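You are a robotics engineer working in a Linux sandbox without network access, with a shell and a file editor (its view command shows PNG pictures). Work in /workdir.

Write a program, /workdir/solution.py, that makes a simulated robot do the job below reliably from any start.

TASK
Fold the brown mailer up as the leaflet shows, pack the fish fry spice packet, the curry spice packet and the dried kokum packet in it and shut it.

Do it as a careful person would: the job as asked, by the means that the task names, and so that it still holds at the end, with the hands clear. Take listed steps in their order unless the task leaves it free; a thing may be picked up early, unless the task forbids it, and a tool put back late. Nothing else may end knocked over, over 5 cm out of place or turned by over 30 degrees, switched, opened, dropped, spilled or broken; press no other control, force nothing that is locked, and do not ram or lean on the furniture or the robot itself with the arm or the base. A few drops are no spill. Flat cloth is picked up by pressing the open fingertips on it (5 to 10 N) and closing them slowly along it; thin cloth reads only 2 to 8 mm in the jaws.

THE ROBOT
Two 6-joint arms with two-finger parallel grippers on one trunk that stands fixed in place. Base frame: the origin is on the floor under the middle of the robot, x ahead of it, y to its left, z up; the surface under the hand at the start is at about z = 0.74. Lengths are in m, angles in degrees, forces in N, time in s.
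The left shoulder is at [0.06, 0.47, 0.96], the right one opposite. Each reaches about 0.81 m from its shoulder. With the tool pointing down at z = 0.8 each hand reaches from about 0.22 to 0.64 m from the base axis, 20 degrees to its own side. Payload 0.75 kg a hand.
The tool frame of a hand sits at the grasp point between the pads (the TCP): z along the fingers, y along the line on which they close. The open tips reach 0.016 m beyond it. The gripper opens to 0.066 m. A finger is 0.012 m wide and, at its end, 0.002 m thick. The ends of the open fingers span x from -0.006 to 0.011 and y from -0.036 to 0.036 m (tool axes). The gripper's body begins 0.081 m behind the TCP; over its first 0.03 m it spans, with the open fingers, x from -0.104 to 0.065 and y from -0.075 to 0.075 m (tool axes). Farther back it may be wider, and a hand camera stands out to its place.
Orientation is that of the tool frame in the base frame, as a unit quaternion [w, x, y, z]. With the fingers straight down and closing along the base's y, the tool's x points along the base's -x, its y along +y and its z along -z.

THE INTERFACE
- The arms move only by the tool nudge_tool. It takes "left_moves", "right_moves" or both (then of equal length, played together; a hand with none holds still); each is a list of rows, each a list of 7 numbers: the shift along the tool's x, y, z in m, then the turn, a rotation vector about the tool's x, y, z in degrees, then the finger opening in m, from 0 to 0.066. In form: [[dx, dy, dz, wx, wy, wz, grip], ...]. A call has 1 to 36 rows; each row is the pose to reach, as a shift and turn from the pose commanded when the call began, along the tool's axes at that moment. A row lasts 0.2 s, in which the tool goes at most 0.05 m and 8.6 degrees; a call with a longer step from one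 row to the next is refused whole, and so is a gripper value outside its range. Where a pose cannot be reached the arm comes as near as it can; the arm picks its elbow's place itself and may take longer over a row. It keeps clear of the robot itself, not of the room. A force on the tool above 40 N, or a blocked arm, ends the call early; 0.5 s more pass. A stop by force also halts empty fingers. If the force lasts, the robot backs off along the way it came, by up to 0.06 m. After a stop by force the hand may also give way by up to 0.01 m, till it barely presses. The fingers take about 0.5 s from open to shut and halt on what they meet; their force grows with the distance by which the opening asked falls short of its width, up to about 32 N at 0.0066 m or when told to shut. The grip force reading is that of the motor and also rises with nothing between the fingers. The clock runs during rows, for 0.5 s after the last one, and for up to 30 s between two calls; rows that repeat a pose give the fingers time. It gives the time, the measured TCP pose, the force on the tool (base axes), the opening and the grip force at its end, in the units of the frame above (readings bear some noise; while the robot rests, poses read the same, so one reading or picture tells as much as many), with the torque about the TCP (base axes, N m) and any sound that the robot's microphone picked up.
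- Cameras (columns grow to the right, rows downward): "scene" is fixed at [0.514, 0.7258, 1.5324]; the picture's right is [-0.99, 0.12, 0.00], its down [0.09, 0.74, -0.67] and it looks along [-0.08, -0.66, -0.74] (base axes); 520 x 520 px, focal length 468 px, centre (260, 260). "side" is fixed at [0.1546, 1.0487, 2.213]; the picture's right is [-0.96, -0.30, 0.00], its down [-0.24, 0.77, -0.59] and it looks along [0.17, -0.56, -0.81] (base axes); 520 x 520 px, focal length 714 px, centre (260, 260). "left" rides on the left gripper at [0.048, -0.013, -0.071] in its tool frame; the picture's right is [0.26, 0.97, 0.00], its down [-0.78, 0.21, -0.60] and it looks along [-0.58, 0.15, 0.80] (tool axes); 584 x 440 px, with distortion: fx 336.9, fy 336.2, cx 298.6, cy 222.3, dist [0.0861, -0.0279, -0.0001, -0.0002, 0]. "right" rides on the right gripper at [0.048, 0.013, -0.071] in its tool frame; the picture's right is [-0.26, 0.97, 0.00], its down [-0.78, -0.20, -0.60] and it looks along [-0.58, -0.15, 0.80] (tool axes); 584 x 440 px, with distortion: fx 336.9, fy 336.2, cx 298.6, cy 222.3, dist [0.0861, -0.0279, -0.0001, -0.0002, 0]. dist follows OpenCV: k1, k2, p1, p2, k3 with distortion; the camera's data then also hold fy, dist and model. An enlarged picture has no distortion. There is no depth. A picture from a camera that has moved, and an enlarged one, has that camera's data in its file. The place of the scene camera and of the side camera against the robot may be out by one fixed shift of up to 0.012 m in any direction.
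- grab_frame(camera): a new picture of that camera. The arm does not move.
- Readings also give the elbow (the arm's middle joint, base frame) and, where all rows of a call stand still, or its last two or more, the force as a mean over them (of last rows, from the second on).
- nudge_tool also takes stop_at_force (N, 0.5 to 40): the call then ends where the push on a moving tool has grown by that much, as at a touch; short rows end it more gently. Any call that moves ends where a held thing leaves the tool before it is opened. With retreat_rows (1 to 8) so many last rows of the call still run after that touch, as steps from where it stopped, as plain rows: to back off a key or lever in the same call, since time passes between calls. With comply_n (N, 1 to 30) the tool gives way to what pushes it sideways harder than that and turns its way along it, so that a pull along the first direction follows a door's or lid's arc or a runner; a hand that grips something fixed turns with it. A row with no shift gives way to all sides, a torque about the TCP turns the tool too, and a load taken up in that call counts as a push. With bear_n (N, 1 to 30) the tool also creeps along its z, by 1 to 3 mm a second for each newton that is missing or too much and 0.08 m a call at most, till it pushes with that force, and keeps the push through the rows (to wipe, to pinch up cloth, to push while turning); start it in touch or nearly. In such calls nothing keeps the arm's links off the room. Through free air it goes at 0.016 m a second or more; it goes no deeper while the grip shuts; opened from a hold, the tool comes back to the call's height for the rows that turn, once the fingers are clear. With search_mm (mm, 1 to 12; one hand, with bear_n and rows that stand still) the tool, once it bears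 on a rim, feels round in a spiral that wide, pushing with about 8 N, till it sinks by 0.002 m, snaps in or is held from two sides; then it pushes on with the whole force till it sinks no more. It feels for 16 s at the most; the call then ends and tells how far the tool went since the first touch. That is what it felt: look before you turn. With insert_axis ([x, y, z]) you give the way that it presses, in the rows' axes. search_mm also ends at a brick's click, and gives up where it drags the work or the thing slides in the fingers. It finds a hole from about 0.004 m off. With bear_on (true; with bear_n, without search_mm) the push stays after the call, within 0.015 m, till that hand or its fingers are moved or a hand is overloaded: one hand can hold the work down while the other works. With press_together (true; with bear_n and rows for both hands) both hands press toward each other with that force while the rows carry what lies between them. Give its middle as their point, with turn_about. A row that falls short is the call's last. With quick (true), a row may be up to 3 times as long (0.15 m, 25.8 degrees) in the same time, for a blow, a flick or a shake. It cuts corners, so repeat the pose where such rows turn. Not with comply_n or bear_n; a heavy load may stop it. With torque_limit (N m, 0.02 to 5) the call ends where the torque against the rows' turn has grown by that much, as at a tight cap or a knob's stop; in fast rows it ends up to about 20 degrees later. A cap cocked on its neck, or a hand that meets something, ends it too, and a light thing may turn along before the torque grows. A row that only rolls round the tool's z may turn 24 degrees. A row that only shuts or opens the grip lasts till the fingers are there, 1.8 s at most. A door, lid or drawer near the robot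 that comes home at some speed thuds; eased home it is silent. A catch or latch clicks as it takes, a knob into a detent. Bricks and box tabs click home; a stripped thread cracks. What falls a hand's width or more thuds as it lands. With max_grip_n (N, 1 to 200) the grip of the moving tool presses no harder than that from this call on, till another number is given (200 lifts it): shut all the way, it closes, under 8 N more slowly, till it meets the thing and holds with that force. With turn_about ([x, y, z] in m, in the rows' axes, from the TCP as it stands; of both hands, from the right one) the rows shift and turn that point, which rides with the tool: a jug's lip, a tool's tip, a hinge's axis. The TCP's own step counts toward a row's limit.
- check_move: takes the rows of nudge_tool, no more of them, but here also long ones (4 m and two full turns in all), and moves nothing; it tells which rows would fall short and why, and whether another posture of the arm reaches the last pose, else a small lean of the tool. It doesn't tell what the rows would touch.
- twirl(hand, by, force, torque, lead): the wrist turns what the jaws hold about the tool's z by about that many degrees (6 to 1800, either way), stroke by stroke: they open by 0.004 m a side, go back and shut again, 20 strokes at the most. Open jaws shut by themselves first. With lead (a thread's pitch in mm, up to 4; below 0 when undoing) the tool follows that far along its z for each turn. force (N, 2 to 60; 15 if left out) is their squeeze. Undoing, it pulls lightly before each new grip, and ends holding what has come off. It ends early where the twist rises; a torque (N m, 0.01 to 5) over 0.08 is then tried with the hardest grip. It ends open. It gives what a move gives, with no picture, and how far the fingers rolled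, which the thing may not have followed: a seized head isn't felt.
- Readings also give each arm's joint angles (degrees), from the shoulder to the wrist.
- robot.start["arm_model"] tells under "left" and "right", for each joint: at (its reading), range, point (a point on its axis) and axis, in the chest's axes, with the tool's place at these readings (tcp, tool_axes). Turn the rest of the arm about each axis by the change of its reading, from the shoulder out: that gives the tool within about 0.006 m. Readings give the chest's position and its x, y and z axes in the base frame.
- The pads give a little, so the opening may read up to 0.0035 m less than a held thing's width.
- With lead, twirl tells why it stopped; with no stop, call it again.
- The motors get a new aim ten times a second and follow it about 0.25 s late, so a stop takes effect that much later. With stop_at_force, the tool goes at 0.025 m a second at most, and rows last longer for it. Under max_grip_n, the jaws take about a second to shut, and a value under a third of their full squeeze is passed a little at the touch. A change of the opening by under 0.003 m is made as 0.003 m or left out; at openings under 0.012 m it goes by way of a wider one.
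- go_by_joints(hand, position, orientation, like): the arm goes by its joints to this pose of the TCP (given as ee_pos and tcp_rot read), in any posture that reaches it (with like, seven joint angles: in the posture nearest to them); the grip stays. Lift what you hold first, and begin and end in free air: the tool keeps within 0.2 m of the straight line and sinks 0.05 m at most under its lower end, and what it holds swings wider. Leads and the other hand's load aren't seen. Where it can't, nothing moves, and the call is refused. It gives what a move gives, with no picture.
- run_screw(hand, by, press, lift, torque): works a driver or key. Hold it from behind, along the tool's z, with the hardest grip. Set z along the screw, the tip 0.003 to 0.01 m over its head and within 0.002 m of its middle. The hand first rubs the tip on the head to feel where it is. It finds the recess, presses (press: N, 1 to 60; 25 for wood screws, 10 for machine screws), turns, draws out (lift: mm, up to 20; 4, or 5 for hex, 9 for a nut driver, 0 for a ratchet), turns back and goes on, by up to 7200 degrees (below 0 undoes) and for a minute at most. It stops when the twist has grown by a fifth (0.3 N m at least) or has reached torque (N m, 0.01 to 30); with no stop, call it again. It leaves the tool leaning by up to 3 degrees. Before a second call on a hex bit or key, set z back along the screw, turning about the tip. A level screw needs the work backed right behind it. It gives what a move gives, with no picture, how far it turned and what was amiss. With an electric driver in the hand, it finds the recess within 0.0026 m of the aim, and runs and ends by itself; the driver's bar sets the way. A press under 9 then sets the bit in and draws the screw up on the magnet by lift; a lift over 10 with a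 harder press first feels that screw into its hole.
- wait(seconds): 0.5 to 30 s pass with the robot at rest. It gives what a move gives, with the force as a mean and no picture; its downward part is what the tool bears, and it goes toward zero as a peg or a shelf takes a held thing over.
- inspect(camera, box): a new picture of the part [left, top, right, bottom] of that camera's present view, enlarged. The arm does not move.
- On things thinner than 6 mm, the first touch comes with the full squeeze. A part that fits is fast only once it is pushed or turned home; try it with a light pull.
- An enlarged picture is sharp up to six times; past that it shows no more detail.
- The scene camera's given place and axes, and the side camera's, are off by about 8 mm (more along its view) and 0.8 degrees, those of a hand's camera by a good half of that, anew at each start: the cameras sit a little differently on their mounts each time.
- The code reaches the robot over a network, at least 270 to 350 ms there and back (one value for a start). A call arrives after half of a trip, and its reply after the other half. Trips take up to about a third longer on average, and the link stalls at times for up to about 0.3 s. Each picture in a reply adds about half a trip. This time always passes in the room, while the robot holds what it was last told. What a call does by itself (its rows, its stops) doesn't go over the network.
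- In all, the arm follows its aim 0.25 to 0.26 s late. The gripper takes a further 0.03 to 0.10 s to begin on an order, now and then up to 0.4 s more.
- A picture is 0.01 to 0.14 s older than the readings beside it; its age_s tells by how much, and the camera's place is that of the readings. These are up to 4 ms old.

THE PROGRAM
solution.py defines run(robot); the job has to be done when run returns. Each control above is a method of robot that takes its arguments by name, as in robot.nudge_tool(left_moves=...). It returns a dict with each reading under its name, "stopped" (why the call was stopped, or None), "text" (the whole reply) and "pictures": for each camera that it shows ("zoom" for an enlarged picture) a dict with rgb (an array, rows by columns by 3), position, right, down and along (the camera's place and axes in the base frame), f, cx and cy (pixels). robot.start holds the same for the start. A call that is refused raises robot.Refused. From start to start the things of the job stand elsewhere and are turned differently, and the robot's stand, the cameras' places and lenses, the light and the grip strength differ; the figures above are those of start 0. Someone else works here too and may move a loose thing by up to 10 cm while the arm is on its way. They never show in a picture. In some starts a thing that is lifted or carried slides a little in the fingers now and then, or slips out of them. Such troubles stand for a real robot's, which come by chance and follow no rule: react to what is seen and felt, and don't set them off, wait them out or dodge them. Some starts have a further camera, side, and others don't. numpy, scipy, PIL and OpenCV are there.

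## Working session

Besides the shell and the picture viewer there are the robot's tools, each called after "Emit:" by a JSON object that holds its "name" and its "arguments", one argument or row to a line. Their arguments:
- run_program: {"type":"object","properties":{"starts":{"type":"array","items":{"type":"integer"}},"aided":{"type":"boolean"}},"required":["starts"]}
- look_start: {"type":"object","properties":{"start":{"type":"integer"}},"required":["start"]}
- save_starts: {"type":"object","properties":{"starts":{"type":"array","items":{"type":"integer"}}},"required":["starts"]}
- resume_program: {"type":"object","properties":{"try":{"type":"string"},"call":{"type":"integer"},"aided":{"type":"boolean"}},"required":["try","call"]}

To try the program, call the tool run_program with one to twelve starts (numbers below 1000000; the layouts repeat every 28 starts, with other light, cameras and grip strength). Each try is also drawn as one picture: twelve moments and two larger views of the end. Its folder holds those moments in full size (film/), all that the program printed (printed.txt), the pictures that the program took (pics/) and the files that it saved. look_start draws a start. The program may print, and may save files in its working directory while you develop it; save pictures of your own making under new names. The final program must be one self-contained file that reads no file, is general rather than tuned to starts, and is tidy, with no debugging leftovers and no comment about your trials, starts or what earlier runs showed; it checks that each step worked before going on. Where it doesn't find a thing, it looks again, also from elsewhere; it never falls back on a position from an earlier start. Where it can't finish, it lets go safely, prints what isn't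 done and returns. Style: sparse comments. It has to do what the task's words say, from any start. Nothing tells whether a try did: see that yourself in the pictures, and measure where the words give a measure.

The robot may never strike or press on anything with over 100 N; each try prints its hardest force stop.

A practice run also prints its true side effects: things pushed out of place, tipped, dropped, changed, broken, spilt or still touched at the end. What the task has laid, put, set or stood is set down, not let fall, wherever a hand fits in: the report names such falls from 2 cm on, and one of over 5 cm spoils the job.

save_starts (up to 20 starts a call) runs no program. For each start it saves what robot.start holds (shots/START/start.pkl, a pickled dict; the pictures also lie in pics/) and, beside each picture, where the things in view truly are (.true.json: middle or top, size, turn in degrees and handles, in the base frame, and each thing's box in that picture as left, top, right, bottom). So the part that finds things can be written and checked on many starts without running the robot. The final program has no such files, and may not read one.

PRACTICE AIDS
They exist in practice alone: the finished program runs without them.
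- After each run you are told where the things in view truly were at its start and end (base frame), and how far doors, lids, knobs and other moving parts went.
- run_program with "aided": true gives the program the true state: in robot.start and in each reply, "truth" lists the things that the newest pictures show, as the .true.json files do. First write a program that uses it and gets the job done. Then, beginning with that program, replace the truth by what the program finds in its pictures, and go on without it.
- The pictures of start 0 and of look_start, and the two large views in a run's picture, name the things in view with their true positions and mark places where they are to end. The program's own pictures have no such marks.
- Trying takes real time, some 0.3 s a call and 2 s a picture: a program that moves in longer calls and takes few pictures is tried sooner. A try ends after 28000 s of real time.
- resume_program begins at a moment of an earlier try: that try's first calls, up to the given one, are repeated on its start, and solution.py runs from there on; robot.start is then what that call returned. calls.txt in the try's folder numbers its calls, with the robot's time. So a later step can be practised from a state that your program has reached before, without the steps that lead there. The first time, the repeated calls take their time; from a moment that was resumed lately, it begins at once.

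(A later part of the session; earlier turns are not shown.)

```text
truly, at the end (base frame, m): brown mailer middle [0.322, 0.116, 0.741], turned -90.0 degrees; fish fry spice packet middle [0.323, 0.121, 0.751], turned 93.0 degrees; brown mailer inside top [0.326, 0.116, 0.743], turned -90.0 degrees; curry spice packet middle [0.323, 0.113, 0.767], turned 90.0 degrees; dried kokum packet middle [0.321, 0.115, 0.783], turned 90.0 degrees; brown mailer left wall top middle [0.322, 0.216, 0.814], turned to 91.4 degrees (shut 90.0, open 0.0); brown mailer left outer wall middle [0.322, 0.219, 0.778], turned to 89.6 degrees (shut 90.0, open 0.0); brown mailer left front ear middle [0.293, 0.216, 0.777], turned to 89.5 degrees (shut 90.0, open 0.0); brown mailer left lid wing middle [0.324, 0.206, 0.786], turned to 93.8 degrees (shut 90.0, open 0.0); brown mailer left inner wall middle [0.322, 0.212, 0.779], turned to 88.0 degrees (shut 90.0, open 0.0); brown mailer left back ear middle [0.35, 0.216, 0.776], turned to 89.5 degrees (shut 90.0, open 0.0); brown mailer right wall top middle [0.323, 0.016, 0.814], turned to 93.6 degrees (shut 90.0, open 0.0); brown mailer right outer wall middle [0.323, 0.012, 0.778], turned to 89.6 degrees (shut 90.0, open 0.0); brown mailer right front ear middle [0.294, 0.015, 0.777], turned to 89.5 degrees (shut 90.0, open 0.0); brown mailer right inner wall middle [0.323, 0.019, 0.778], turned to 85.8 degrees (shut 90.0, open 0.0); brown mailer right lid wing middle [0.326, 0.025, 0.786], turned to 93.4 degrees (shut 90.0, open 0.0)
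truly, parts that move: brown mailer right outer wall turns from 90 (shut) to 0 (open) degrees: -0 at the start, -0 to 90.3 on the way, 89.6 at the end; brown mailer front wall turns from 90 (shut) to 0 (open) degrees: -0 at the start, -0 to 135.6 on the way, 89.3 at the end; brown mailer right front ear turns from 90 (shut) to 0 (open) degrees: -0 at the start, -7.6 to 172 on the way, 89.5 at the end; brown mailer back wall turns from 90 (shut) to 0 (open) degrees: -0 at the start, -0 to 151 on the way, 91 at the end; brown mailer right back ear turns from 90 (shut) to 0 (open) degrees: 0 at the start, -38.1 to 172 on the way, 89.5 at the end; brown mailer right wall top turns from 90 (shut) to 0 (open) degrees: 0 at the start, -0.1 to 99 on the way, 93.6 at the end; brown mailer right inner wall turns from 90 (shut) to 0 (open) degrees: 0 at the start, 0 to 111.2 on the way, 85.8 at the end; brown mailer lid turns from 90 (shut) to 0 (open) degrees: -0 at the start, -60.9 to 91.5 on the way, 91.5 at the end

start 106: the program ran to its end; ended at 680 s after 337 calls; force stops 0; side effects: none; picture: runs/089_start106/film.png
truly, at the start (base frame, m): brown mailer middle [0.32, 0.203, 0.741], turned -82.0 degrees; fish fry spice packet middle [0.513, -0.182, 0.752], turned 93.0 degrees; brown mailer inside top [0.324, 0.204, 0.743], turned -82.0 degrees; curry spice packet middle [0.418, -0.182, 0.752], turned 86.0 degrees; dried kokum packet middle [0.323, -0.182, 0.752], turned 92.0 degrees; brown mailer right outer wall middle [0.339, 0.065, 0.741], turned to -0.0 degrees (shut 90.0, open 0.0); brown mailer right wall top middle [0.344, 0.025, 0.741], turned to 0.0 degrees (shut 90.0, open 0.0); brown mailer right front ear middle [0.251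, 0.07, 0.741], turned to -0.0 degrees (shut 90.0, open 0.0); brown mailer right back ear middle [0.422, 0.093, 0.741], turned to 0.0 degrees (shut 90.0, open 0.0); brown mailer right inner wall middle [0.349, -0.013, 0.741], turned to 0.0 degrees (shut 90.0, open 0.0); brown mailer front wall middle [0.233, 0.192, 0.741], turned to -0.0 degrees (shut 90.0, open 0.0); brown mailer back wall middle [0.408, 0.215, 0.741], turned to -0.0 degrees (shut 90.0, open 0.0); narrow parcel tray middle [0.418, -0.182, 0.745], turned 90.0 degrees; brown mailer right lid wing middle [0.508, 0.108, 0.741], turned to 0.0 degrees (shut 90.0, open 0.0); brown mailer lid middle [0.493, 0.226, 0.741], turned to -0.0 degrees (shut 90.0, open 0.0); brown mailer left front ear middle [0.219, 0.314, 0.741], turned to -0.0 degrees (shut 90.0, open 0.0)
truly, at the end (base frame, m): brown mailer middle [0.321, 0.119, 0.741], turned -88.0 degrees; fish fry spice packet middle [0.321, 0.124, 0.751], turned 93.0 degrees; brown mailer inside top [0.325, 0.119, 0.743], turned -88.0 degrees; curry spice packet middle [0.321, 0.121, 0.767], turned 93.0 degrees; dried kokum packet middle [0.321, 0.118, 0.783], turned 92.0 degrees; brown mailer left wall top middle [0.317, 0.219, 0.814], turned to 90.8 degrees (shut 90.0, open 0.0); brown mailer left outer wall middle [0.316, 0.222, 0.778], turned to 89.6 degrees (shut 90.0, open 0.0); brown mailer left front ear middle [0.288, 0.217, 0.777], turned to 89.5 degrees (shut 90.0, open 0.0); brown mailer left lid wing middle [0.319, 0.208, 0.786], turned to 94.5 degrees (shut 90.0, open 0.0); brown mailer left inner wall middle [0.317, 0.215, 0.779], turned to 88.6 degrees (shut 90.0, open 0.0); brown mailer left back ear middle [0.345, 0.22, 0.776], turned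 to 89.5 degrees (shut 90.0, open 0.0); narrow parcel tray middle [0.418, -0.182, 0.745], turned 90.0 degrees; brown mailer right wall top middle [0.325, 0.018, 0.814], turned to 92.8 degrees (shut 90.0, open 0.0); brown mailer right outer wall middle [0.325, 0.015, 0.778], turned to 89.6 degrees (shut 90.0, open 0.0); brown mailer right front ear middle [0.296, 0.017, 0.777], turned to 89.5 degrees (shut 90.0, open 0.0); brown mailer lid middle [0.321, 0.119, 0.812], turned to 91.5 degrees (shut 90.0, open 0.0)
truly, parts that move: brown mailer right outer wall turns from 90 (shut) to 0 (open) degrees: -0 at the start, -0 to 90.4 on the way, 89.6 at the end; brown mailer right wall top turns from 90 (shut) to 0 (open) degrees: 0 at the start, -0.1 to 98.9 on the way, 92.8 at the end; brown mailer right front ear turns from 90 (shut) to 0 (open) degrees: -0 at the start, -13.1 to 172 on the way, 89.5 at the end; brown mailer right back ear turns from 90 (shut) to 0 (open) degrees: 0 at the start, -41.1 to 172 on the way, 89.5 at the end; brown mailer right inner wall turns from 90 (shut) to 0 (open) degrees: 0 at the start, 0 to 110.2 on the way, 86.3 at the end; brown mailer front wall turns from 90 (shut) to 0 (open) degrees: -0 at the start, -0 to 134.6 on the way, 89.3 at the end; brown mailer back wall turns from 90 (shut) to 0 (open) degrees: -0 at the start, -0 to 150.6 on the way, 91 at the end; brown mailer right lid wing turns from 90 (shut) to 0 (open) degrees: 0 at the start, -19.1 to 172 on the way, 95.1 at the end

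start 107: the program ran to its end; ended at 787 s after 417 calls; force stops 0; side effects: parcel tray was pushed out of place; picture: runs/089_start107/film.png
truly, at the start (base frame, m): brown mailer middle [0.397, 0.313, 0.741], turned -111.0 degrees; fish fry spice packet middle [0.327, -0.259, 0.752], turned 6.0 degrees; brown mailer inside top [0.4, 0.312, 0.743], turned -111.0 degrees; curry spice packet middle [0.322, -0.164, 0.752], turned -1.0 degrees; dried kokum packet middle [0.317, -0.069, 0.752], turned 5.0 degrees; brown mailer back wall middle [0.479, 0.282, 0.741], turned to -0.0 degrees (shut 90.0, open 0.0); brown mailer right outer wall middle [0.347, 0.183, 0.741], turned to -0.0 degrees (shut 90.0, open 0.0); brown mailer front wall middle [0.315, 0.345, 0.741], turned to -0.0 degrees (shut 90.0, open 0.0); brown mailer right back ear middle [0.434, 0.168, 0.741], turned to 0.0 degrees (shut 90.0, open 0.0); brown mailer right front ear middle [0.272, 0.23, 0.741], turned to -0.0 degrees (shut 90.0, open 0.0); brown mailer right wall top middle [0.332, 0.145, 0.741], turned to 0.0 degrees (shut 90.0, open 0.0); brown mailer lid middle [0.56, 0.251, 0.741], turned to -0.0 degrees (shut 90.0, open 0.0); narrow parcel tray middle [0.322, -0.164, 0.745], turned 3.0 degrees; brown mailer right inner wall middle [0.319, 0.109, 0.741], turned to 0.0 degrees (shut 90.0, open 0.0); brown mailer right lid wing middle [0.516, 0.141, 0.741], turned to 0.0 degrees (shut 90.0, open 0.0); brown mailer left back ear middle [0.521, 0.397, 0.741], turned to 0.0 degrees (shut 90.0, open 0.0)
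truly, at the end (base frame, m): brown mailer middle [0.322, 0.116, 0.741], turned -88.0 degrees; fish fry spice packet middle [0.327, 0.116, 0.751], turned 93.0 degrees; curry spice packet middle [0.329, 0.108, 0.767], turned -86.0 degrees; dried kokum packet middle [0.321, 0.106, 0.783], turned -88.0 degrees; brown mailer left wall top middle [0.319, 0.216, 0.815], turned to 90.1 degrees (shut 90.0, open 0.0); narrow parcel tray middle [0.329, -0.282, 0.745], turned -2.0 degrees; brown mailer left outer wall middle [0.319, 0.22, 0.778], turned to 89.6 degrees (shut 90.0, open 0.0); brown mailer left lid wing middle [0.322, 0.207, 0.786], turned to 93.4 degrees (shut 90.0, open 0.0); brown mailer left front ear middle [0.29, 0.215, 0.777], turned to 89.5 degrees (shut 90.0, open 0.0); brown mailer left inner wall middle [0.319, 0.212, 0.779], turned to 89.4 degrees (shut 90.0, open 0.0); brown mailer left back ear middle [0.347, 0.217, 0.776], turned to 89.5 degrees (shut 90.0, open 0.0); brown mailer right wall top middle [0.325, 0.016, 0.814], turned to 92.6 degrees (shut 90.0, open 0.0); brown mailer right outer wall middle [0.325, 0.013, 0.778], turned to 89.6 degrees (shut 90.0, open 0.0); brown mailer lid middle [0.322, 0.116, 0.812], turned to 91.4 degrees (shut 90.0, open 0.0); brown mailer right inner wall middle [0.325, 0.02, 0.779], turned to 86.8 degrees (shut 90.0, open 0.0); brown mailer right lid wing middle [0.327, 0.026, 0.786], turned to 94.6 degrees (shut 90.0, open 0.0)
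truly, parts that move: brown mailer back wall turns from 90 (shut) to 0 (open) degrees: -0 at the start, -0 to 151 on the way, 91 at the end; brown mailer right outer wall turns from 90 (shut) to 0 (open) degrees: -0 at the start, -0 to 90.3 on the way, 89.6 at the end; brown mailer front wall turns from 90 (shut) to 0 (open) degrees: -0 at the start, -0 to 136.5 on the way, 89.3 at the end; brown mailer right back ear turns from 90 (shut) to 0 (open) degrees: 0 at the start, -43.3 to 172 on the way, 89.5 at the end; brown mailer right front ear turns from 90 (shut) to 0 (open) degrees: -0 at the start, -13.2 to 172 on the way, 89.5 at the end; brown mailer right wall top turns from 90 (shut) to 0 (open) degrees: 0 at the start, -0.2 to 99 on the way, 92.6 at the end; brown mailer lid turns from 90 (shut) to 0 (open) degrees: -0 at the start, -61.9 to 91.5 on the way, 91.4 at the end; brown mailer right inner wall turns from 90 (shut) to 0 (open) degrees: 0 at the start, -0.1 to 109.7 on the way, 86.8 at the end

start 108: the program ran to its end; ended at 774 s after 393 calls; force stops 0; side effects: none; picture: runs/089_start108/film.png
truly, at the start (base frame, m): brown mailer middle [0.358, 0.204, 0.741], turned -54.0 degrees; fish fry spice packet middle [0.406, -0.256, 0.752], turned -100.0 degrees; brown mailer inside top [0.361, 0.206, 0.743], turned -54.0 degrees; curry spice packet middle [0.498, -0.277, 0.752], turned -107.0 degrees; dried kokum packet middle [0.591, -0.298, 0.752], turned -101.0 degrees; narrow parcel tray middle [0.498, -0.277, 0.745], turned -103.0 degrees; brown mailer front wall middle [0.287, 0.153, 0.741], turned to -0.0 degrees (shut 90.0, open 0.0); brown mailer right front ear middle [0.36, 0.054, 0.741], turned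 to -0.0 degrees (shut 90.0, open 0.0); brown mailer right outer wall middle [0.44, 0.091, 0.741], turned to -0.0 degrees (shut 90.0, open 0.0); brown mailer right wall top middle [0.463, 0.058, 0.741], turned to 0.0 degrees (shut 90.0, open 0.0); brown mailer back wall middle [0.429, 0.256, 0.741], turned to -0.0 degrees (shut 90.0, open 0.0); brown mailer left front ear middle [0.216, 0.253, 0.741], turned to -0.0 degrees (shut 90.0, open 0.0); brown mailer right back ear middle [0.5, 0.155, 0.741], turned to 0.0 degrees (shut 90.0, open 0.0); brown mailer right inner wall middle [0.486, 0.027, 0.741], turned to 0.0 degrees (shut 90.0, open 0.0); brown mailer left outer wall middle [0.276, 0.318, 0.741], turned to -0.0 degrees (shut 90.0, open 0.0); brown mailer left back ear middle [0.356, 0.354, 0.741], turned to 0.0 degrees (shut 90.0, open 0.0)
truly, at the end (base frame, m): brown mailer middle [0.323, 0.117, 0.741], turned -88.0 degrees; fish fry spice packet middle [0.32, 0.125, 0.751], turned -87.0 degrees; brown mailer inside top [0.327, 0.117, 0.743], turned -88.0 degrees; curry spice packet middle [0.322, 0.117, 0.767], turned -87.0 degrees; dried kokum packet middle [0.322, 0.12, 0.783], turned -88.0 degrees; brown mailer left wall top middle [0.319, 0.217, 0.814], turned to 91.7 degrees (shut 90.0, open 0.0); brown mailer left outer wall middle [0.319, 0.22, 0.778], turned to 89.6 degrees (shut 90.0, open 0.0); brown mailer left front ear middle [0.29, 0.216, 0.777], turned to 89.5 degrees (shut 90.0, open 0.0); brown mailer left lid wing middle [0.322, 0.207, 0.786], turned to 93.7 degrees (shut 90.0, open 0.0); brown mailer left inner wall middle [0.319, 0.213, 0.779], turned to 87.7 degrees (shut 90.0, open 0.0); brown mailer left back ear middle [0.347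, 0.218, 0.776], turned to 89.5 degrees (shut 90.0, open 0.0); brown mailer right wall top middle [0.326, 0.017, 0.814], turned to 94.0 degrees (shut 90.0, open 0.0); brown mailer right outer wall middle [0.326, 0.013, 0.778], turned to 89.6 degrees (shut 90.0, open 0.0); brown mailer right front ear middle [0.297, 0.016, 0.777], turned to 89.5 degrees (shut 90.0, open 0.0); narrow parcel tray middle [0.498, -0.277, 0.745], turned -103.0 degrees; brown mailer lid middle [0.323, 0.117, 0.812], turned to 91.4 degrees (shut 90.0, open 0.0)
truly, parts that move: brown mailer front wall turns from 90 (shut) to 0 (open) degrees: -0 at the start, -0 to 126.4 on the way, 89.3 at the end; brown mailer right front ear turns from 90 (shut) to 0 (open) degrees: -0 at the start, -1.2 to 172 on the way, 89.5 at the end; brown mailer right outer wall turns from 90 (shut) to 0 (open) degrees: -0 at the start, -0 to 90.4 on the way, 89.6 at the end; brown mailer right wall top turns from 90 (shut) to 0 (open) degrees: 0 at the start, -0.2 to 99.1 on the way, 94 at the end; brown mailer back wall turns from 90 (shut) to 0 (open) degrees: -0 at the start, -0 to 150.5 on the way, 91 at the end; brown mailer left front ear turns from 90 (shut) to 0 (open) degrees: -0 at the start, -0 to 172 on the way, 89.5 at the end; brown mailer right back ear turns from 90 (shut) to 0 (open) degrees: 0 at the start, -38.9 to 172 on the way, 89.5 at the end; brown mailer right inner wall turns from 90 (shut) to 0 (open) degrees: 0 at the start, 0 to 110.6 on the way, 85.2 at the end

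start 109: the program ran to its end; ended at 738 s after 356 calls; force stops 0; side effects: none; picture: runs/089_start109/film.png
truly, at the start (base frame, m): brown mailer middle [0.376, 0.14, 0.741], turned -62.0 degrees; fish fry spice packet middle [0.651, -0.174, 0.752], turned 126.0 degrees; brown mailer inside top [0.379, 0.142, 0.743], turned -62.0 degrees; curry spice packet middle [0.571, -0.226, 0.752], turned 119.0 degrees; dried kokum packet middle [0.492, -0.278, 0.752], turned 125.0 degrees; brown mailer back wall middle [0.453, 0.182, 0.741], turned to -0.0 degrees (shut 90.0, open 0.0); brown mailer front wall middle [0.298, 0.099, 0.741], turned to -0.0 degrees (shut 90.0, open 0.0); brown mailer left back ear middle [0.394, 0.289, 0.741], turned to 0.0 degrees (shut 90.0, open 0.0); brown mailer left outer wall middle [0.31, 0.264, 0.741], turned to -0.0 degrees (shut 90.0, open 0.0); brown mailer right back ear middle [0.51, 0.072, 0.741], turned to 0.0 degrees (shut 90.0, open 0.0); brown mailer right outer wall middle [0.442, 0.017, 0.741], turned to -0.0 degrees (shut 90.0, open 0.0); brown mailer left front ear middle [0.242, 0.208, 0.741], turned to -0.0 degrees (shut 90.0, open 0.0); brown mailer lid middle [0.53, 0.222, 0.741], turned to -0.0 degrees (shut 90.0, open 0.0); brown mailer left wall top middle [0.291, 0.299, 0.741], turned to 0.0 degrees (shut 90.0, open 0.0); brown mailer right front ear middle [0.357, -0.009, 0.741], turned to -0.0 degrees (shut 90.0, open 0.0); brown mailer left lid wing middle [0.473, 0.327, 0.741], turned to 0.0 degrees (shut 90.0, open 0.0)
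truly, at the end (base frame, m): brown mailer middle [0.32, 0.108, 0.741], turned -88.0 degrees; fish fry spice packet middle [0.321, 0.106, 0.783], turned 92.0 degrees; brown mailer inside top [0.324, 0.108, 0.743], turned -88.0 degrees; curry spice packet middle [0.321, 0.115, 0.751], turned 94.0 degrees; dried kokum packet middle [0.323, 0.103, 0.767], turned 90.0 degrees; brown mailer left wall top middle [0.316, 0.208, 0.814], turned to 91.5 degrees (shut 90.0, open 0.0); brown mailer left outer wall middle [0.316, 0.212, 0.778], turned to 89.6 degrees (shut 90.0, open 0.0); brown mailer left lid wing middle [0.318, 0.199, 0.786], turned to 93.1 degrees (shut 90.0, open 0.0); brown mailer left front ear middle [0.287, 0.207, 0.777], turned to 89.5 degrees (shut 90.0, open 0.0); brown mailer left inner wall middle [0.316, 0.204, 0.779], turned to 87.9 degrees (shut 90.0, open 0.0); brown mailer left back ear middle [0.344, 0.209, 0.776], turned to 89.5 degrees (shut 90.0, open 0.0); brown mailer right wall top middle [0.324, 0.008, 0.814], turned to 94.1 degrees (shut 90.0, open 0.0); brown mailer right outer wall middle [0.324, 0.005, 0.778], turned to 89.6 degrees (shut 90.0, open 0.0); brown mailer right front ear middle [0.295, 0.007, 0.777], turned to 89.5 degrees (shut 90.0, open 0.0); brown mailer right inner wall middle [0.324, 0.012, 0.778], turned to 85.3 degrees (shut 90.0, open 0.0); brown mailer right lid wing middle [0.326, 0.018, 0.786], turned to 92.8 degrees (shut 90.0, open 0.0)
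truly, parts that move: brown mailer back wall turns from 90 (shut) to 0 (open) degrees: -0 at the start, -0 to 151.1 on the way, 91 at the end; brown mailer front wall turns from 90 (shut) to 0 (open) degrees: -0 at the start, -0 to 137.6 on the way, 89.3 at the end; brown mailer left back ear turns from 90 (shut) to 0 (open) degrees: 0 at the start, -44 to 172 on the way, 89.5 at the end; brown mailer left outer wall turns from 90 (shut) to 0 (open) degrees: -0 at the start, -0 to 90.4 on the way, 89.6 at the end; brown mailer right back ear turns from 90 (shut) to 0 (open) degrees: 0 at the start, -37.6 to 172 on the way, 89.5 at the end; brown mailer right outer wall turns from 90 (shut) to 0 (open) degrees: -0 at the start, -0 to 90.3 on the way, 89.6 at the end; brown mailer left front ear turns from 90 (shut) to 0 (open) degrees: -0 at the start, -5.7 to 172 on the way, 89.5 at the end; brown mailer lid turns from 90 (shut) to 0 (open) degrees: -0 at the start, -61.8 to 91.5 on the way, 91.4 at the end

start 110: the program ran to its end; ended at 707 s after 346 calls; force stops 0; side effects: none; picture: runs/089_start110/film.png
truly, at the start (base frame, m): brown mailer middle [0.324, 0.173, 0.741], turned -98.0 degrees; fish fry spice packet middle [0.337, -0.356, 0.752], turned -23.0 degrees; brown mailer inside top [0.328, 0.172, 0.743], turned -98.0 degrees; curry spice packet middle [0.378, -0.27, 0.752], turned -30.0 degrees; dried kokum packet middle [0.419, -0.184, 0.752], turned -24.0 degrees; brown mailer right outer wall middle [0.306, 0.034, 0.741], turned to -0.0 degrees (shut 90.0, open 0.0); brown mailer right back ear middle [0.394, 0.04, 0.741], turned to 0.0 degrees (shut 90.0, open 0.0); brown mailer right wall top middle [0.301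, -0.006, 0.741], turned to 0.0 degrees (shut 90.0, open 0.0); brown mailer right inner wall middle [0.295, -0.044, 0.741], turned to 0.0 degrees (shut 90.0, open 0.0); brown mailer back wall middle [0.412, 0.161, 0.741], turned to -0.0 degrees (shut 90.0, open 0.0); brown mailer right front ear middle [0.222, 0.062, 0.741], turned to -0.0 degrees (shut 90.0, open 0.0); brown mailer right lid wing middle [0.481, 0.032, 0.741], turned to 0.0 degrees (shut 90.0, open 0.0); narrow parcel tray middle [0.378, -0.27, 0.745], turned -26.0 degrees; brown mailer front wall middle [0.237, 0.184, 0.741], turned to -0.0 degrees (shut 90.0, open 0.0); brown mailer lid middle [0.497, 0.15, 0.741], turned to -0.0 degrees (shut 90.0, open 0.0); brown mailer left back ear middle [0.426, 0.283, 0.741], turned to 0.0 degrees (shut 90.0, open 0.0)
truly, at the end (base frame, m): brown mailer middle [0.321, 0.114, 0.741], turned -87.0 degrees; fish fry spice packet middle [0.318, 0.12, 0.751], turned 93.0 degrees; brown mailer inside top [0.325, 0.114, 0.743], turned -87.0 degrees; curry spice packet middle [0.319, 0.116, 0.767], turned -88.0 degrees; dried kokum packet middle [0.319, 0.113, 0.783], turned -87.0 degrees; brown mailer left wall top middle [0.315, 0.214, 0.814], turned to 91.5 degrees (shut 90.0, open 0.0); narrow parcel tray middle [0.378, -0.27, 0.745], turned -26.0 degrees; brown mailer left outer wall middle [0.315, 0.217, 0.778], turned to 89.6 degrees (shut 90.0, open 0.0); brown mailer left lid wing middle [0.318, 0.204, 0.786], turned to 93.2 degrees (shut 90.0, open 0.0); brown mailer left inner wall middle [0.315, 0.21, 0.779], turned to 87.9 degrees (shut 90.0, open 0.0); brown mailer left front ear middle [0.286, 0.212, 0.777], turned to 89.5 degrees (shut 90.0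, open 0.0); brown mailer left back ear middle [0.343, 0.215, 0.776], turned to 89.5 degrees (shut 90.0, open 0.0); brown mailer right wall top middle [0.326, 0.014, 0.814], turned to 93.4 degrees (shut 90.0, open 0.0); brown mailer right outer wall middle [0.326, 0.01, 0.778], turned to 89.6 degrees (shut 90.0, open 0.0); brown mailer right front ear middle [0.297, 0.012, 0.777], turned to 89.5 degrees (shut 90.0, open 0.0); brown mailer right inner wall middle [0.326, 0.017, 0.778], turned to 86.0 degrees (shut 90.0, open 0.0)
truly, parts that move: brown mailer right outer wall turns from 90 (shut) to 0 (open) degrees: -0 at the start, -0 to 90.3 on the way, 89.6 at the end; brown mailer right back ear turns from 90 (shut) to 0 (open) degrees: 0 at the start, -38.6 to 172 on the way, 89.5 at the end; brown mailer right wall top turns from 90 (shut) to 0 (open) degrees: 0 at the start, -0.1 to 98.9 on the way, 93.4 at the end; brown mailer right inner wall turns from 90 (shut) to 0 (open) degrees: 0 at the start, 0 to 111.3 on the way, 86 at the end; brown mailer back wall turns from 90 (shut) to 0 (open) degrees: -0 at the start, -0 to 150.3 on the way, 91 at the end; brown mailer right front ear turns from 90 (shut) to 0 (open) degrees: -0 at the start, -8 to 172 on the way, 89.5 at the end; brown mailer right lid wing turns from 90 (shut) to 0 (open) degrees: 0 at the start, -19.4 to 172 on the way, 94.4 at the end; brown mailer front wall turns from 90 (shut) to 0 (open) degrees: -0 at the start, -0 to 137.4 on the way, 89.3 at the end

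start 111: the program ran to its end; ended at 654 s after 329 calls; force stops 0; side effects: none; picture: runs/089_start111/film.png
truly, at the start (base frame, m): brown mailer middle [0.289, 0.238, 0.741], turned -93.0 degrees; fish fry spice packet middle [0.343, -0.127, 0.752], turned -162.0 degrees; brown mailer inside top [0.293, 0.238, 0.743], turned -93.0 degrees; curry spice packet middle [0.368, -0.218, 0.752], turned -169.0 degrees; dried kokum packet middle [0.392, -0.31, 0.752], turned -163.0 degrees; brown mailer right back ear middle [0.369, 0.111, 0.741], turned to 0.0 degrees (shut 90.0, open 0.0); brown mailer right lid wing middle [0.456, 0.111, 0.741], turned to 0.0 degrees (shut 90.0, open 0.0); brown mailer back wall middle [0.377, 0.234, 0.741], turned to -0.0 degrees (shut 90.0, open 0.0); brown mailer right outer wall middle [0.281, 0.099, 0.741], turned to -0.0 degrees (shut 90.0, open 0.0); brown mailer lid middle [0.463, 0.229, 0.741], turned to -0.0 degrees (shut 90.0, open 0.0); brown mailer right wall top middle [0.279, 0.059, 0.741], turned to 0.0 degrees (shut 90.0, open 0.0); brown mailer right inner wall middle [0.277, 0.02, 0.741], turned to 0.0 degrees (shut 90.0, open 0.0); brown mailer tuck flap middle [0.545, 0.225, 0.741], turned to -0.0 degrees (shut 90.0, open 0.0); brown mailer right front ear middle [0.196, 0.12, 0.741], turned to -0.0 degrees (shut 90.0, open 0.0); brown mailer front wall middle [0.201, 0.243, 0.741], turned to -0.0 degrees (shut 90.0, open 0.0); brown mailer left back ear middle [0.381, 0.357, 0.741], turned to 0.0 degrees (shut 90.0, open 0.0)
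truly, at the end (base frame, m): brown mailer middle [0.319, 0.117, 0.741], turned -87.0 degrees; fish fry spice packet middle [0.316, 0.121, 0.751], turned -87.0 degrees; brown mailer inside top [0.323, 0.117, 0.743], turned -87.0 degrees; curry spice packet middle [0.319, 0.12, 0.767], turned 92.0 degrees; dried kokum packet middle [0.317, 0.119, 0.783], turned -87.0 degrees; brown mailer left wall top middle [0.314, 0.217, 0.814], turned to 92.5 degrees (shut 90.0, open 0.0); narrow parcel tray middle [0.368, -0.218, 0.745], turned -165.0 degrees; brown mailer left outer wall middle [0.314, 0.221, 0.778], turned to 89.6 degrees (shut 90.0, open 0.0); brown mailer left lid wing middle [0.317, 0.208, 0.786], turned to 93.4 degrees (shut 90.0, open 0.0); brown mailer left front ear middle [0.285, 0.216, 0.777], turned to 89.5 degrees (shut 90.0, open 0.0); brown mailer left inner wall middle [0.314, 0.214, 0.779], turned to 86.9 degrees (shut 90.0, open 0.0); brown mailer left back ear middle [0.342, 0.219, 0.776], turned to 89.5 degrees (shut 90.0, open 0.0); brown mailer right wall top middle [0.323, 0.017, 0.814], turned to 93.4 degrees (shut 90.0, open 0.0); brown mailer right outer wall middle [0.324, 0.014, 0.778], turned to 89.6 degrees (shut 90.0, open 0.0); brown mailer right inner wall middle [0.323, 0.021, 0.778], turned to 86.0 degrees (shut 90.0, open 0.0); brown mailer right lid wing middle [0.325, 0.027, 0.786], turned to 92.8 degrees (shut 90.0, open 0.0)
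truly, parts that move: brown mailer right back ear turns from 90 (shut) to 0 (open) degrees: 0 at the start, -38.2 to 172 on the way, 89.5 at the end; brown mailer right lid wing turns from 90 (shut) to 0 (open) degrees: 0 at the start, -23.7 to 172 on the way, 92.8 at the end; brown mailer back wall turns from 90 (shut) to 0 (open) degrees: -0 at the start, -0 to 151.2 on the way, 91 at the end; brown mailer right outer wall turns from 90 (shut) to 0 (open) degrees: -0 at the start, -0.1 to 90.3 on the way, 89.6 at the end; brown mailer lid turns from 90 (shut) to 0 (open) degrees: -0 at the start, -60.9 to 91.4 on the way, 91.4 at the end; brown mailer right wall top turns from 90 (shut) to 0 (open) degrees: 0 at the start, -0.1 to 99 on the way, 93.4 at the end; brown mailer right inner wall turns from 90 (shut) to 0 (open) degrees: 0 at the start, 0 to 110.5 on the way, 86 at the end; brown mailer tuck flap turns from 90 (shut) to 0 (open) degrees: -0 at the start, -3.2 to 130.1 on the way, 88.3 at the end
```

```bash
cd /workdir; for d in runs/089*; do echo $d $(cat $d/printed.txt | cut -c1-200); done; ls runs | grep -E "start(23|51|79)$"; cat tools/trays.py; ls runs/089_start107 runs/089_start107/film
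```

```text
runs/089_start100
runs/089_start101
runs/089_start102
runs/089_start103
runs/089_start104
runs/089_start105
runs/089_start106
runs/089_start107
runs/089_start108
runs/089_start109
runs/089_start110
runs/089_start111
022_start23
023_start23
024_start23
025_start23
026_start23
027_start23
028_start23
029_start23
030_start23
031_start23
032_start23
033_start23
034_start23
035_start23
036_start23
037_start23
038_start23
039_start23
040_start23
041_start23
042_start23
043_start23
044_start23
045_start23
046_start23
047_start23
048_start23
049_start23
050_start23
051_start23
052_start23
053_start23
054_start23
055_start23
056_start23
057_start23
058_start23
059_start23
060_start23
061_start23
062_start23
063_start23
064_start23
065_start23
079_start23
080_start23
import sys,glob,pickle,numpy as np
for d in sorted(glob.glob('/workdir/runs/'+sys.argv[1]+'*')):
    C=pickle.load(open(d+'/log.pkl','rb')); P={}; out=[]
    for i,c in enumerate(C):
        for t in (c or {}).get('truth') or []:
            n=t['name']
            if not n.startswith('brown') and 'packet' not in n and 'centre' in t:
                p=np.array(t['centre'])
                if n in P and np.linalg.norm(p-P[n][0])>.003: out.append('%s %d→%d %s'%(n[:13],P[n][1]+1,i+1,((p-P[n][0])*1e3).round()[:2]))
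                P[n]=(p,i)
    if out: print(d[-12:],out)
runs/089_start107:
calls.txt
film
film.png
pics
printed.txt
solution.py

runs/089_start107/film:
00_0s.png
01_36s.png
02_58s.png
03_98s.png
04_141s.png
05_201s.png
06_254s.png
07_351s.png
08_483s.png
09_634s.png
10_706s.png
11_787s.png
```

View /workdir/runs/089_start107/film.png

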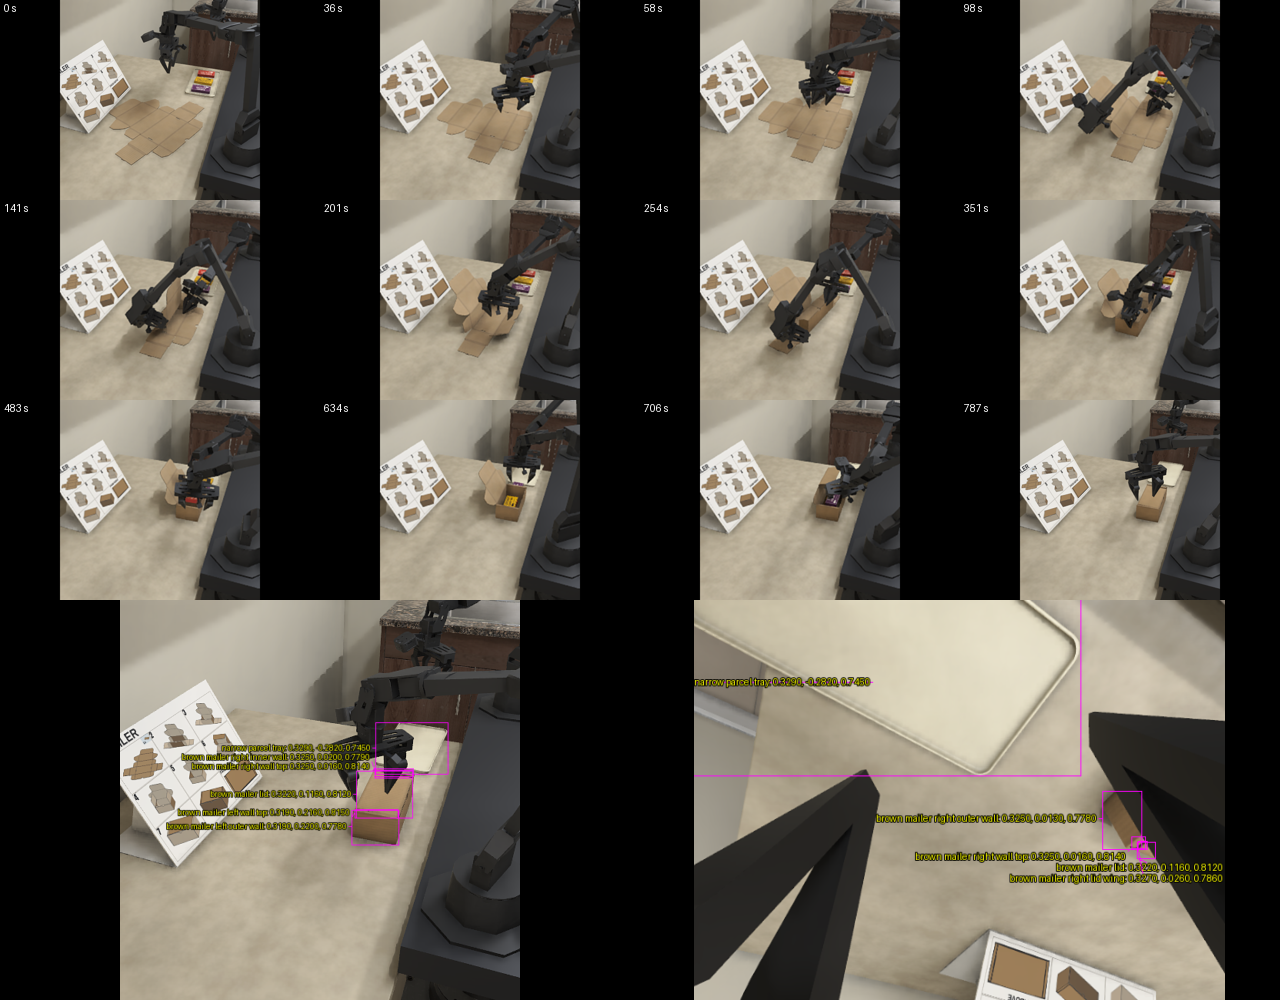

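```bash
cd /workdir && ls runs/089_start107/pics | grep png | tr '\n' ' '; python3 - <<'E'
from PIL import Image
import glob
fs=sorted(glob.glob('/workdir/runs/089_start107/pics/*_right.png'))
fs=[f for f in fs if int(f.split('/')[-1][:3])>200][:20]
from PIL import ImageDraw
W,H=380,286
o=Image.new('RGB',(W*5,H*4))
for i,f in enumerate(fs):
    im=Image.open(f).convert('RGB').resize((W,H)); ImageDraw.Draw(im).text((5,5),f.split('/')[-1],fill=(255,0,0)); o.paste(im,(i%5*W,i//5*H))
o.save('/workdir/view/a.png')
E
```

```text
000_left.png 000_right.png 000_scene.png 000_side.png 003_left.png 006_left.png 008_left.png 012_right.png 015_right.png 025_left.png 037_left.png 045_left.png 055_left.png 061_left.png 076_left.png 086_left.png 093_left.png 107_left.png 113_left.png 123_left.png 133_left.png 138_left.png 149_left.png 153_left.png 159_left.png 166_left.png 173_left.png 175_left.png 184_left.png 206_left.png 215_right.png 222_right.png 226_right.png 233_right.png 235_right.png 244_right.png 251_left.png 257_right.png 277_right.png 280_right.png 282_right.png 296_right.png 299_right.png 313_right.png 316_right.png 331_right.png 334_right.png 336_right.png 338_right.png 340_right.png 342_right.png 344_right.png 347_right.png 354_left.png 356_right.png 359_left.png 370_left.png 373_right.png 375_right.png 377_right.png 379_right.png 388_right.png 391_right.png 404_right.png 410_left.png 421_left.png 429_left.png 442_right.png 452_left.png 464_left.png 
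```

View /workdir/view/a.png

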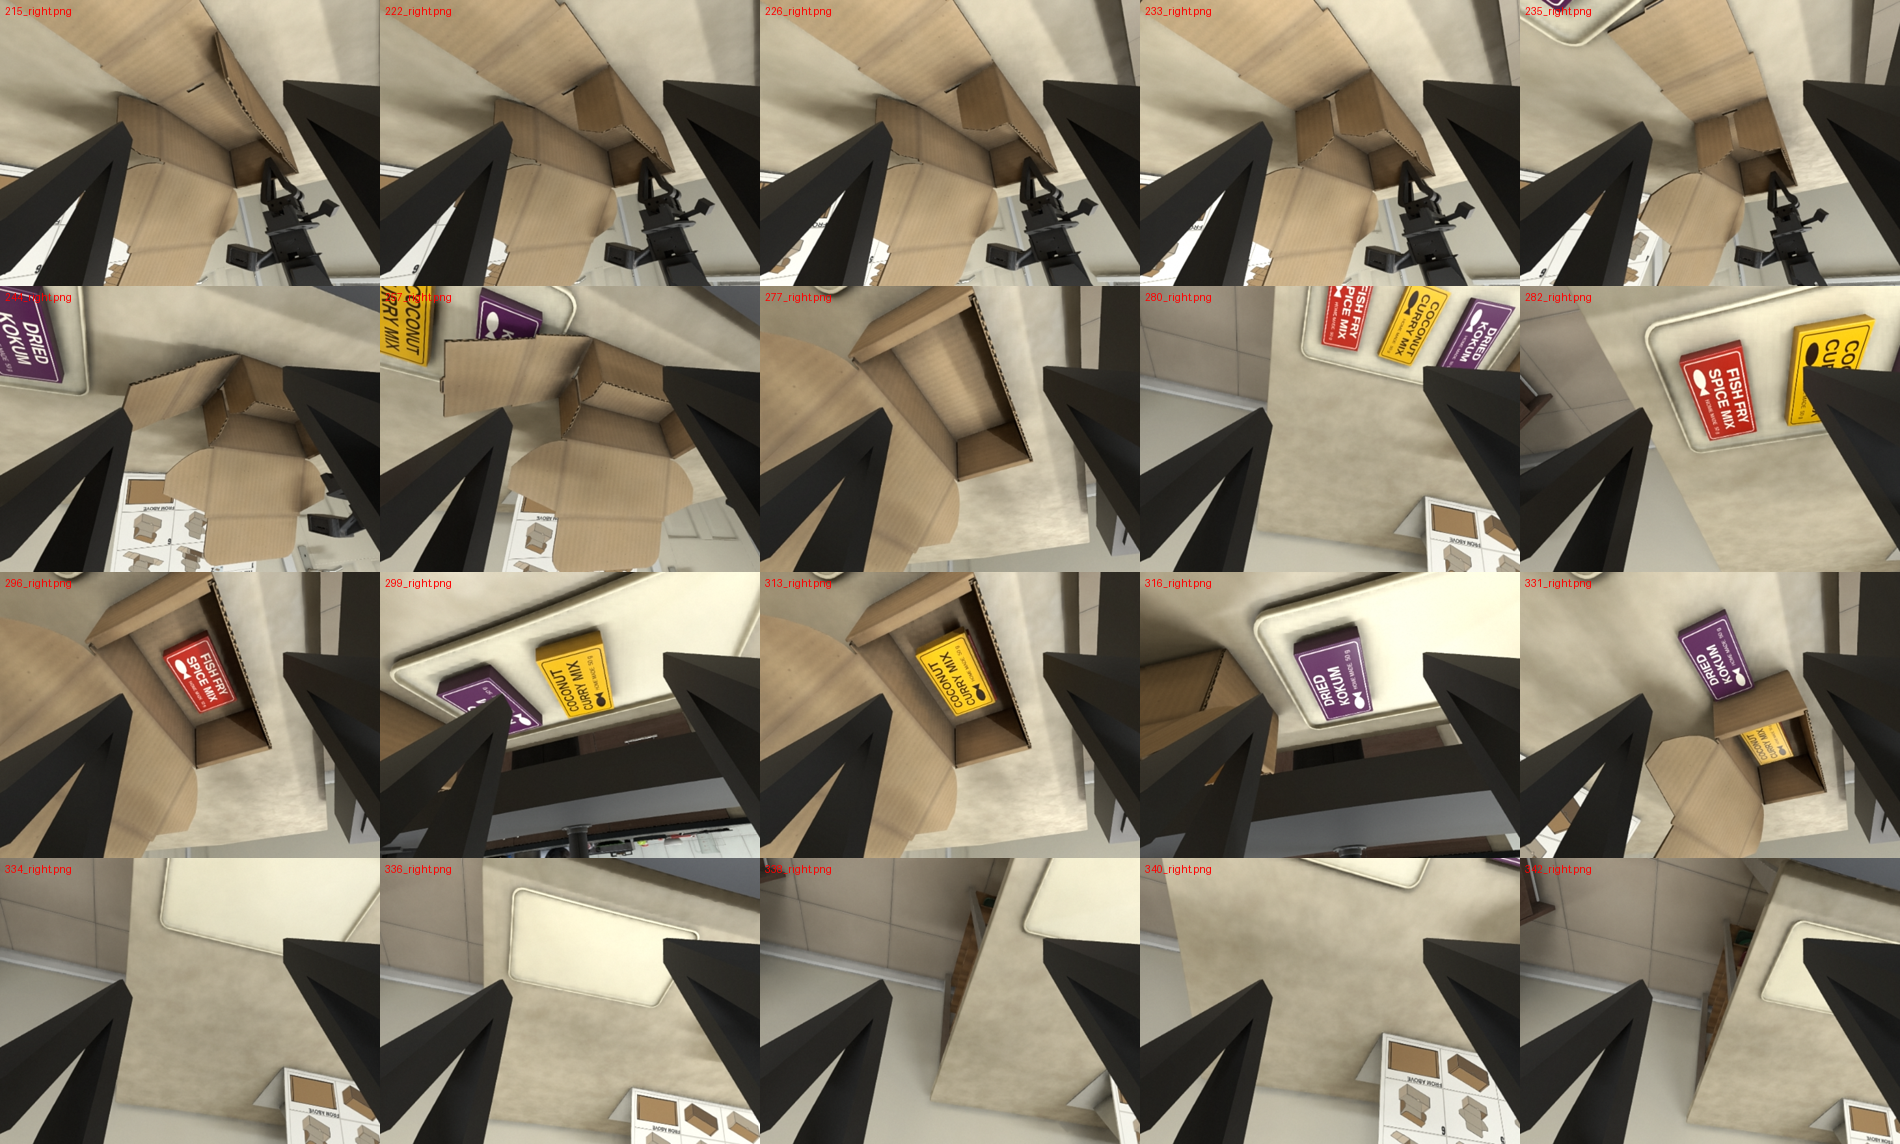

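```bash
cd /workdir && grep -n grab_frame runs/089_start107/calls.txt | sed -n '36,60p' | tr '\n' ';'; echo; sed -n '278,302p' runs/089_start107/calls.txt; grep -n -A28 ">> pack" runs/080_start23/notes.txt | cut -c1-170; python3 tools/trays.py 080; python3 tools/trays.py 079;  python3 tools/trays.py 088
```

```text
237:237 464.1 s grab_frame;239:239 466.7 s grab_frame;252:252 490.3 s grab_frame;255:255 496.1 s grab_frame;268:268 519.8 s grab_frame;271:271 525.0 s grab_frame;285:285 550.9 s grab_frame;288:288 555.3 s grab_frame;290:290 557.2 s grab_frame;292:292 559.4 s grab_frame;294:294 561.8 s grab_frame;296:296 564.5 s grab_frame;298:298 568.1 s grab_frame;300:300 570.3 s grab_frame;307:307 581.9 s grab_frame;309:309 584.8 s grab_frame;312:312 589.8 s grab_frame;322:322 607.4 s grab_frame;325:325 611.2 s grab_frame;327:327 613.9 s grab_frame;329:329 616.0 s grab_frame;331:331 618.5 s grab_frame;340:340 632.0 s grab_frame;342:342 634.5 s grab_frame;355:355 655.7 s grab_frame;
278 540.3 s nudge_tool
279 542.2 s nudge_tool
280 543.9 s nudge_tool
281 545.9 s nudge_tool
282 547.3 s nudge_tool
283 549.1 s nudge_tool
284 550.5 s nudge_tool
285 550.9 s grab_frame
286 553.1 s nudge_tool
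287 555.0 s nudge_tool
288 555.3 s grab_frame
289 556.9 s nudge_tool
290 557.2 s grab_frame
291 559.1 s nudge_tool
292 559.4 s grab_frame
293 561.5 s nudge_tool
294 561.8 s grab_frame
295 564.2 s nudge_tool
296 564.5 s grab_frame
297 567.8 s nudge_tool
298 568.1 s grab_frame
299 570.0 s nudge_tool
300 570.3 s grab_frame
301 572.2 s nudge_tool
302 573.7 s nudge_tool
99:226 447s >> pack
100-228 look r 129 3 -1 0.8 front=90(90) back=89(90) lid=-32(-32) tuck=-3(0)? lfe=90 lbe=90 lout=90 ltop=91(95) lin=90 lwing=17? rfe=89(90) rbe=90(90) rout=89(90) rtop=90
101-glance fish 0.64 2 -2 4 1 curr 0.91 3 1 -7 2 drie 0.96 -1 -2 3 1
102-glance fish 0.96 2 -0 3 1 curr 0.52 3 -0 0 1 drie 0.23 -20 -60 -0 17
103-236 down [1.  0.3 0.4] | 329 112 0 2/0 lbe=90 lfe=90 lin=86 lout=90 ltop=95 lwing=-3 rbe=90 rfe=90 rout=90 rtop=94
104-237 gripped 55.4 | 329 112 0 2/0 lbe=90 lfe=90 lin=86 lout=90 ltop=95 lwing=-3 rbe=90 rfe=90 rout=90 rtop=94
105-242 laid [-1.1  0.6  1.6] w 55.4 | 329 112 -1 2/0 back=90 front=90 lbe=90 lfe=90 lid=-32 lin=86 lout=90 ltop=94 rfe=90 rin=86 rtop=94
106-246 look r 132 4 -0 0.9 front=89(89) back=89(89) lid=-32(-31) tuck=-3(0)? lfe=90 lbe=90 lout=90 ltop=91(93) lin=90 lwing=16? rfe=89(90) rbe=90(90) rout=89(90) rtop=90
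107-inside fish fry 0.959602815216006 3 -1 2 1 in box [-3. 10. 11.] yaw 91 tilt 0
108-glance curr 0.96 3 -2 1 1 drie 0.97 0 -1 2 1
109-252 down [-0.8 -0.7 -0.1] | 328 111 -1 2/0 lfe=90 lout=90 ltop=93 lwing=-3 rbe=90 rfe=90 rin=86 rout=90 rtop=94 rwing=-10
110-253 gripped 55.4 | 328 111 -1 2/0 lfe=90 lout=90 ltop=93 lwing=-3 rbe=90 rfe=90 rin=86 rout=90 rtop=94 rwing=-10
111-257 laid [-1.2  0.9  0.9] w 55.4 | 328 111 -1 2/0 back=89 front=89 lfe=90 lid=-31 lin=86 ltop=93 rbe=90 rfe=90 rin=86 rout=90 rtop=94
112-261 look r 139 4 -1 0.8 front=90(89) back=89(89) lid=-32(-31) lfe=90 lbe=90 lout=90 ltop=91(93) lin=91 lwing=16? rfe=89(90) rbe=90(90) rout=89(90) rtop=90(93) rin=90(
113-inside curry 0.9352848197725214 2 -5 9 0 in box [-0. -3. 27.] yaw 90 tilt 0
114-glance drie 0.96 2 -2 2 2
115-267 down [-0.1 -1.2 -0.2] | 327 111 -1 2/0 back=89 front=89 lid=-31 ltop=93 rbe=90 rfe=90 rin=86 rout=90 rtop=93 rwing=-10
116-268 gripped 55.4 | 327 111 -1 2/0 back=89 front=89 lid=-31 ltop=93 rbe=90 rfe=90 rin=86 rout=90 rtop=93 rwing=-10
117-273 laid [-0.7  2.4  5.4] w 55.4 | 327 111 -1 2/0 back=89 front=89 lid=-31 lin=87 lout=90 ltop=93 rbe=90 rfe=90 rin=86 rout=90 rtop=93
118-277 look r 137 5 -1 0.7 front=90(89) back=89(89) lid=-32(-31) lfe=90 lbe=90 lout=90 ltop=91(93) lin=91 lwing=15? rfe=89(90) rbe=90(90) rout=89(90) rtop=90(93) rin=90(
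119-inside dried kokum 0.9661270515358261 3 -1 3 1 in box [-0. -1. 43.] yaw 90 tilt 0
120-278 535s >> fold_tuck
121-284 look l 70/m56 3 -1 1.1 front=90(89) back=89(89) lid=-30(-31) tuck=-5 lfe=90 lbe=90 lout=90 ltop=91(93) lin=91 lwing=18(-3)? rfe=89(89) rbe=89(89) rout=89(90) rtop
122-hold off [-0. -1.  8.]
123-287 pinched 1.9 | 326 110 0 2/0 back=89 front=89 lid=-31 lwing=-3 rbe=90 rfe=90 rin=85 rout=90 rtop=95 rwing=-10 tuck=-2
124-289 farthest w 1.9 | 327 109 -1 1/0 lid=15 lin=87 ltop=93 lwing=-14 rbe=90 rfe=90 rin=85 rout=90 rtop=95 rwing=-10 tuck=130
125-294 look l 11/45/77/78 2 -1 0.6 front=90(89) back=89(90) lid=3(2) tuck=73(75) lfe=90 lbe=90 lout=89 ltop=91 lin=91 lwing=7(-4) rfe=89(90) rbe=89(90) rout=89(90) rtop=
126-294 572s >> left_wing
127-297 flap pinched 4.5 | 325 108 -1 3/0 lbe=90 lid=6 ltop=92 lwing=172 rbe=90 rfe=90 rin=85 rout=90 rtop=95 rwing=-10 tuck=75
/080_start23 ['narrow parcel 20→54 [ 0. -3.]', 'narrow parcel 55→210 [ -1. -10.]']
/079_start23 ['narrow parcel 20→209 [  0. -10.]']
/079_start27 ['narrow parcel 294→295 [-25. -20.]']
```

```bash
cd /workdir && python3 - <<'E'
from PIL import Image
import glob
fs=sorted(glob.glob('/workdir/runs/089_start107/pics/*_right.png'))
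fs=[f for f in fs if int(f.split('/')[-1][:3]) in (316,331,344,347,356,373,375,377,379,388,391,404)]
from PIL import ImageDraw
W,H=470,354
o=Image.new('RGB',(W*4,H*3))
for i,f in enumerate(fs):
    im=Image.open(f).convert('RGB').resize((W,H)); ImageDraw.Draw(im).text((5,5),f.split('/')[-1],fill=(255,0,0)); o.paste(im,(i%4*W,i//4*H))
o.save('/workdir/view/a.png')
E
```

```text
(no output)
```

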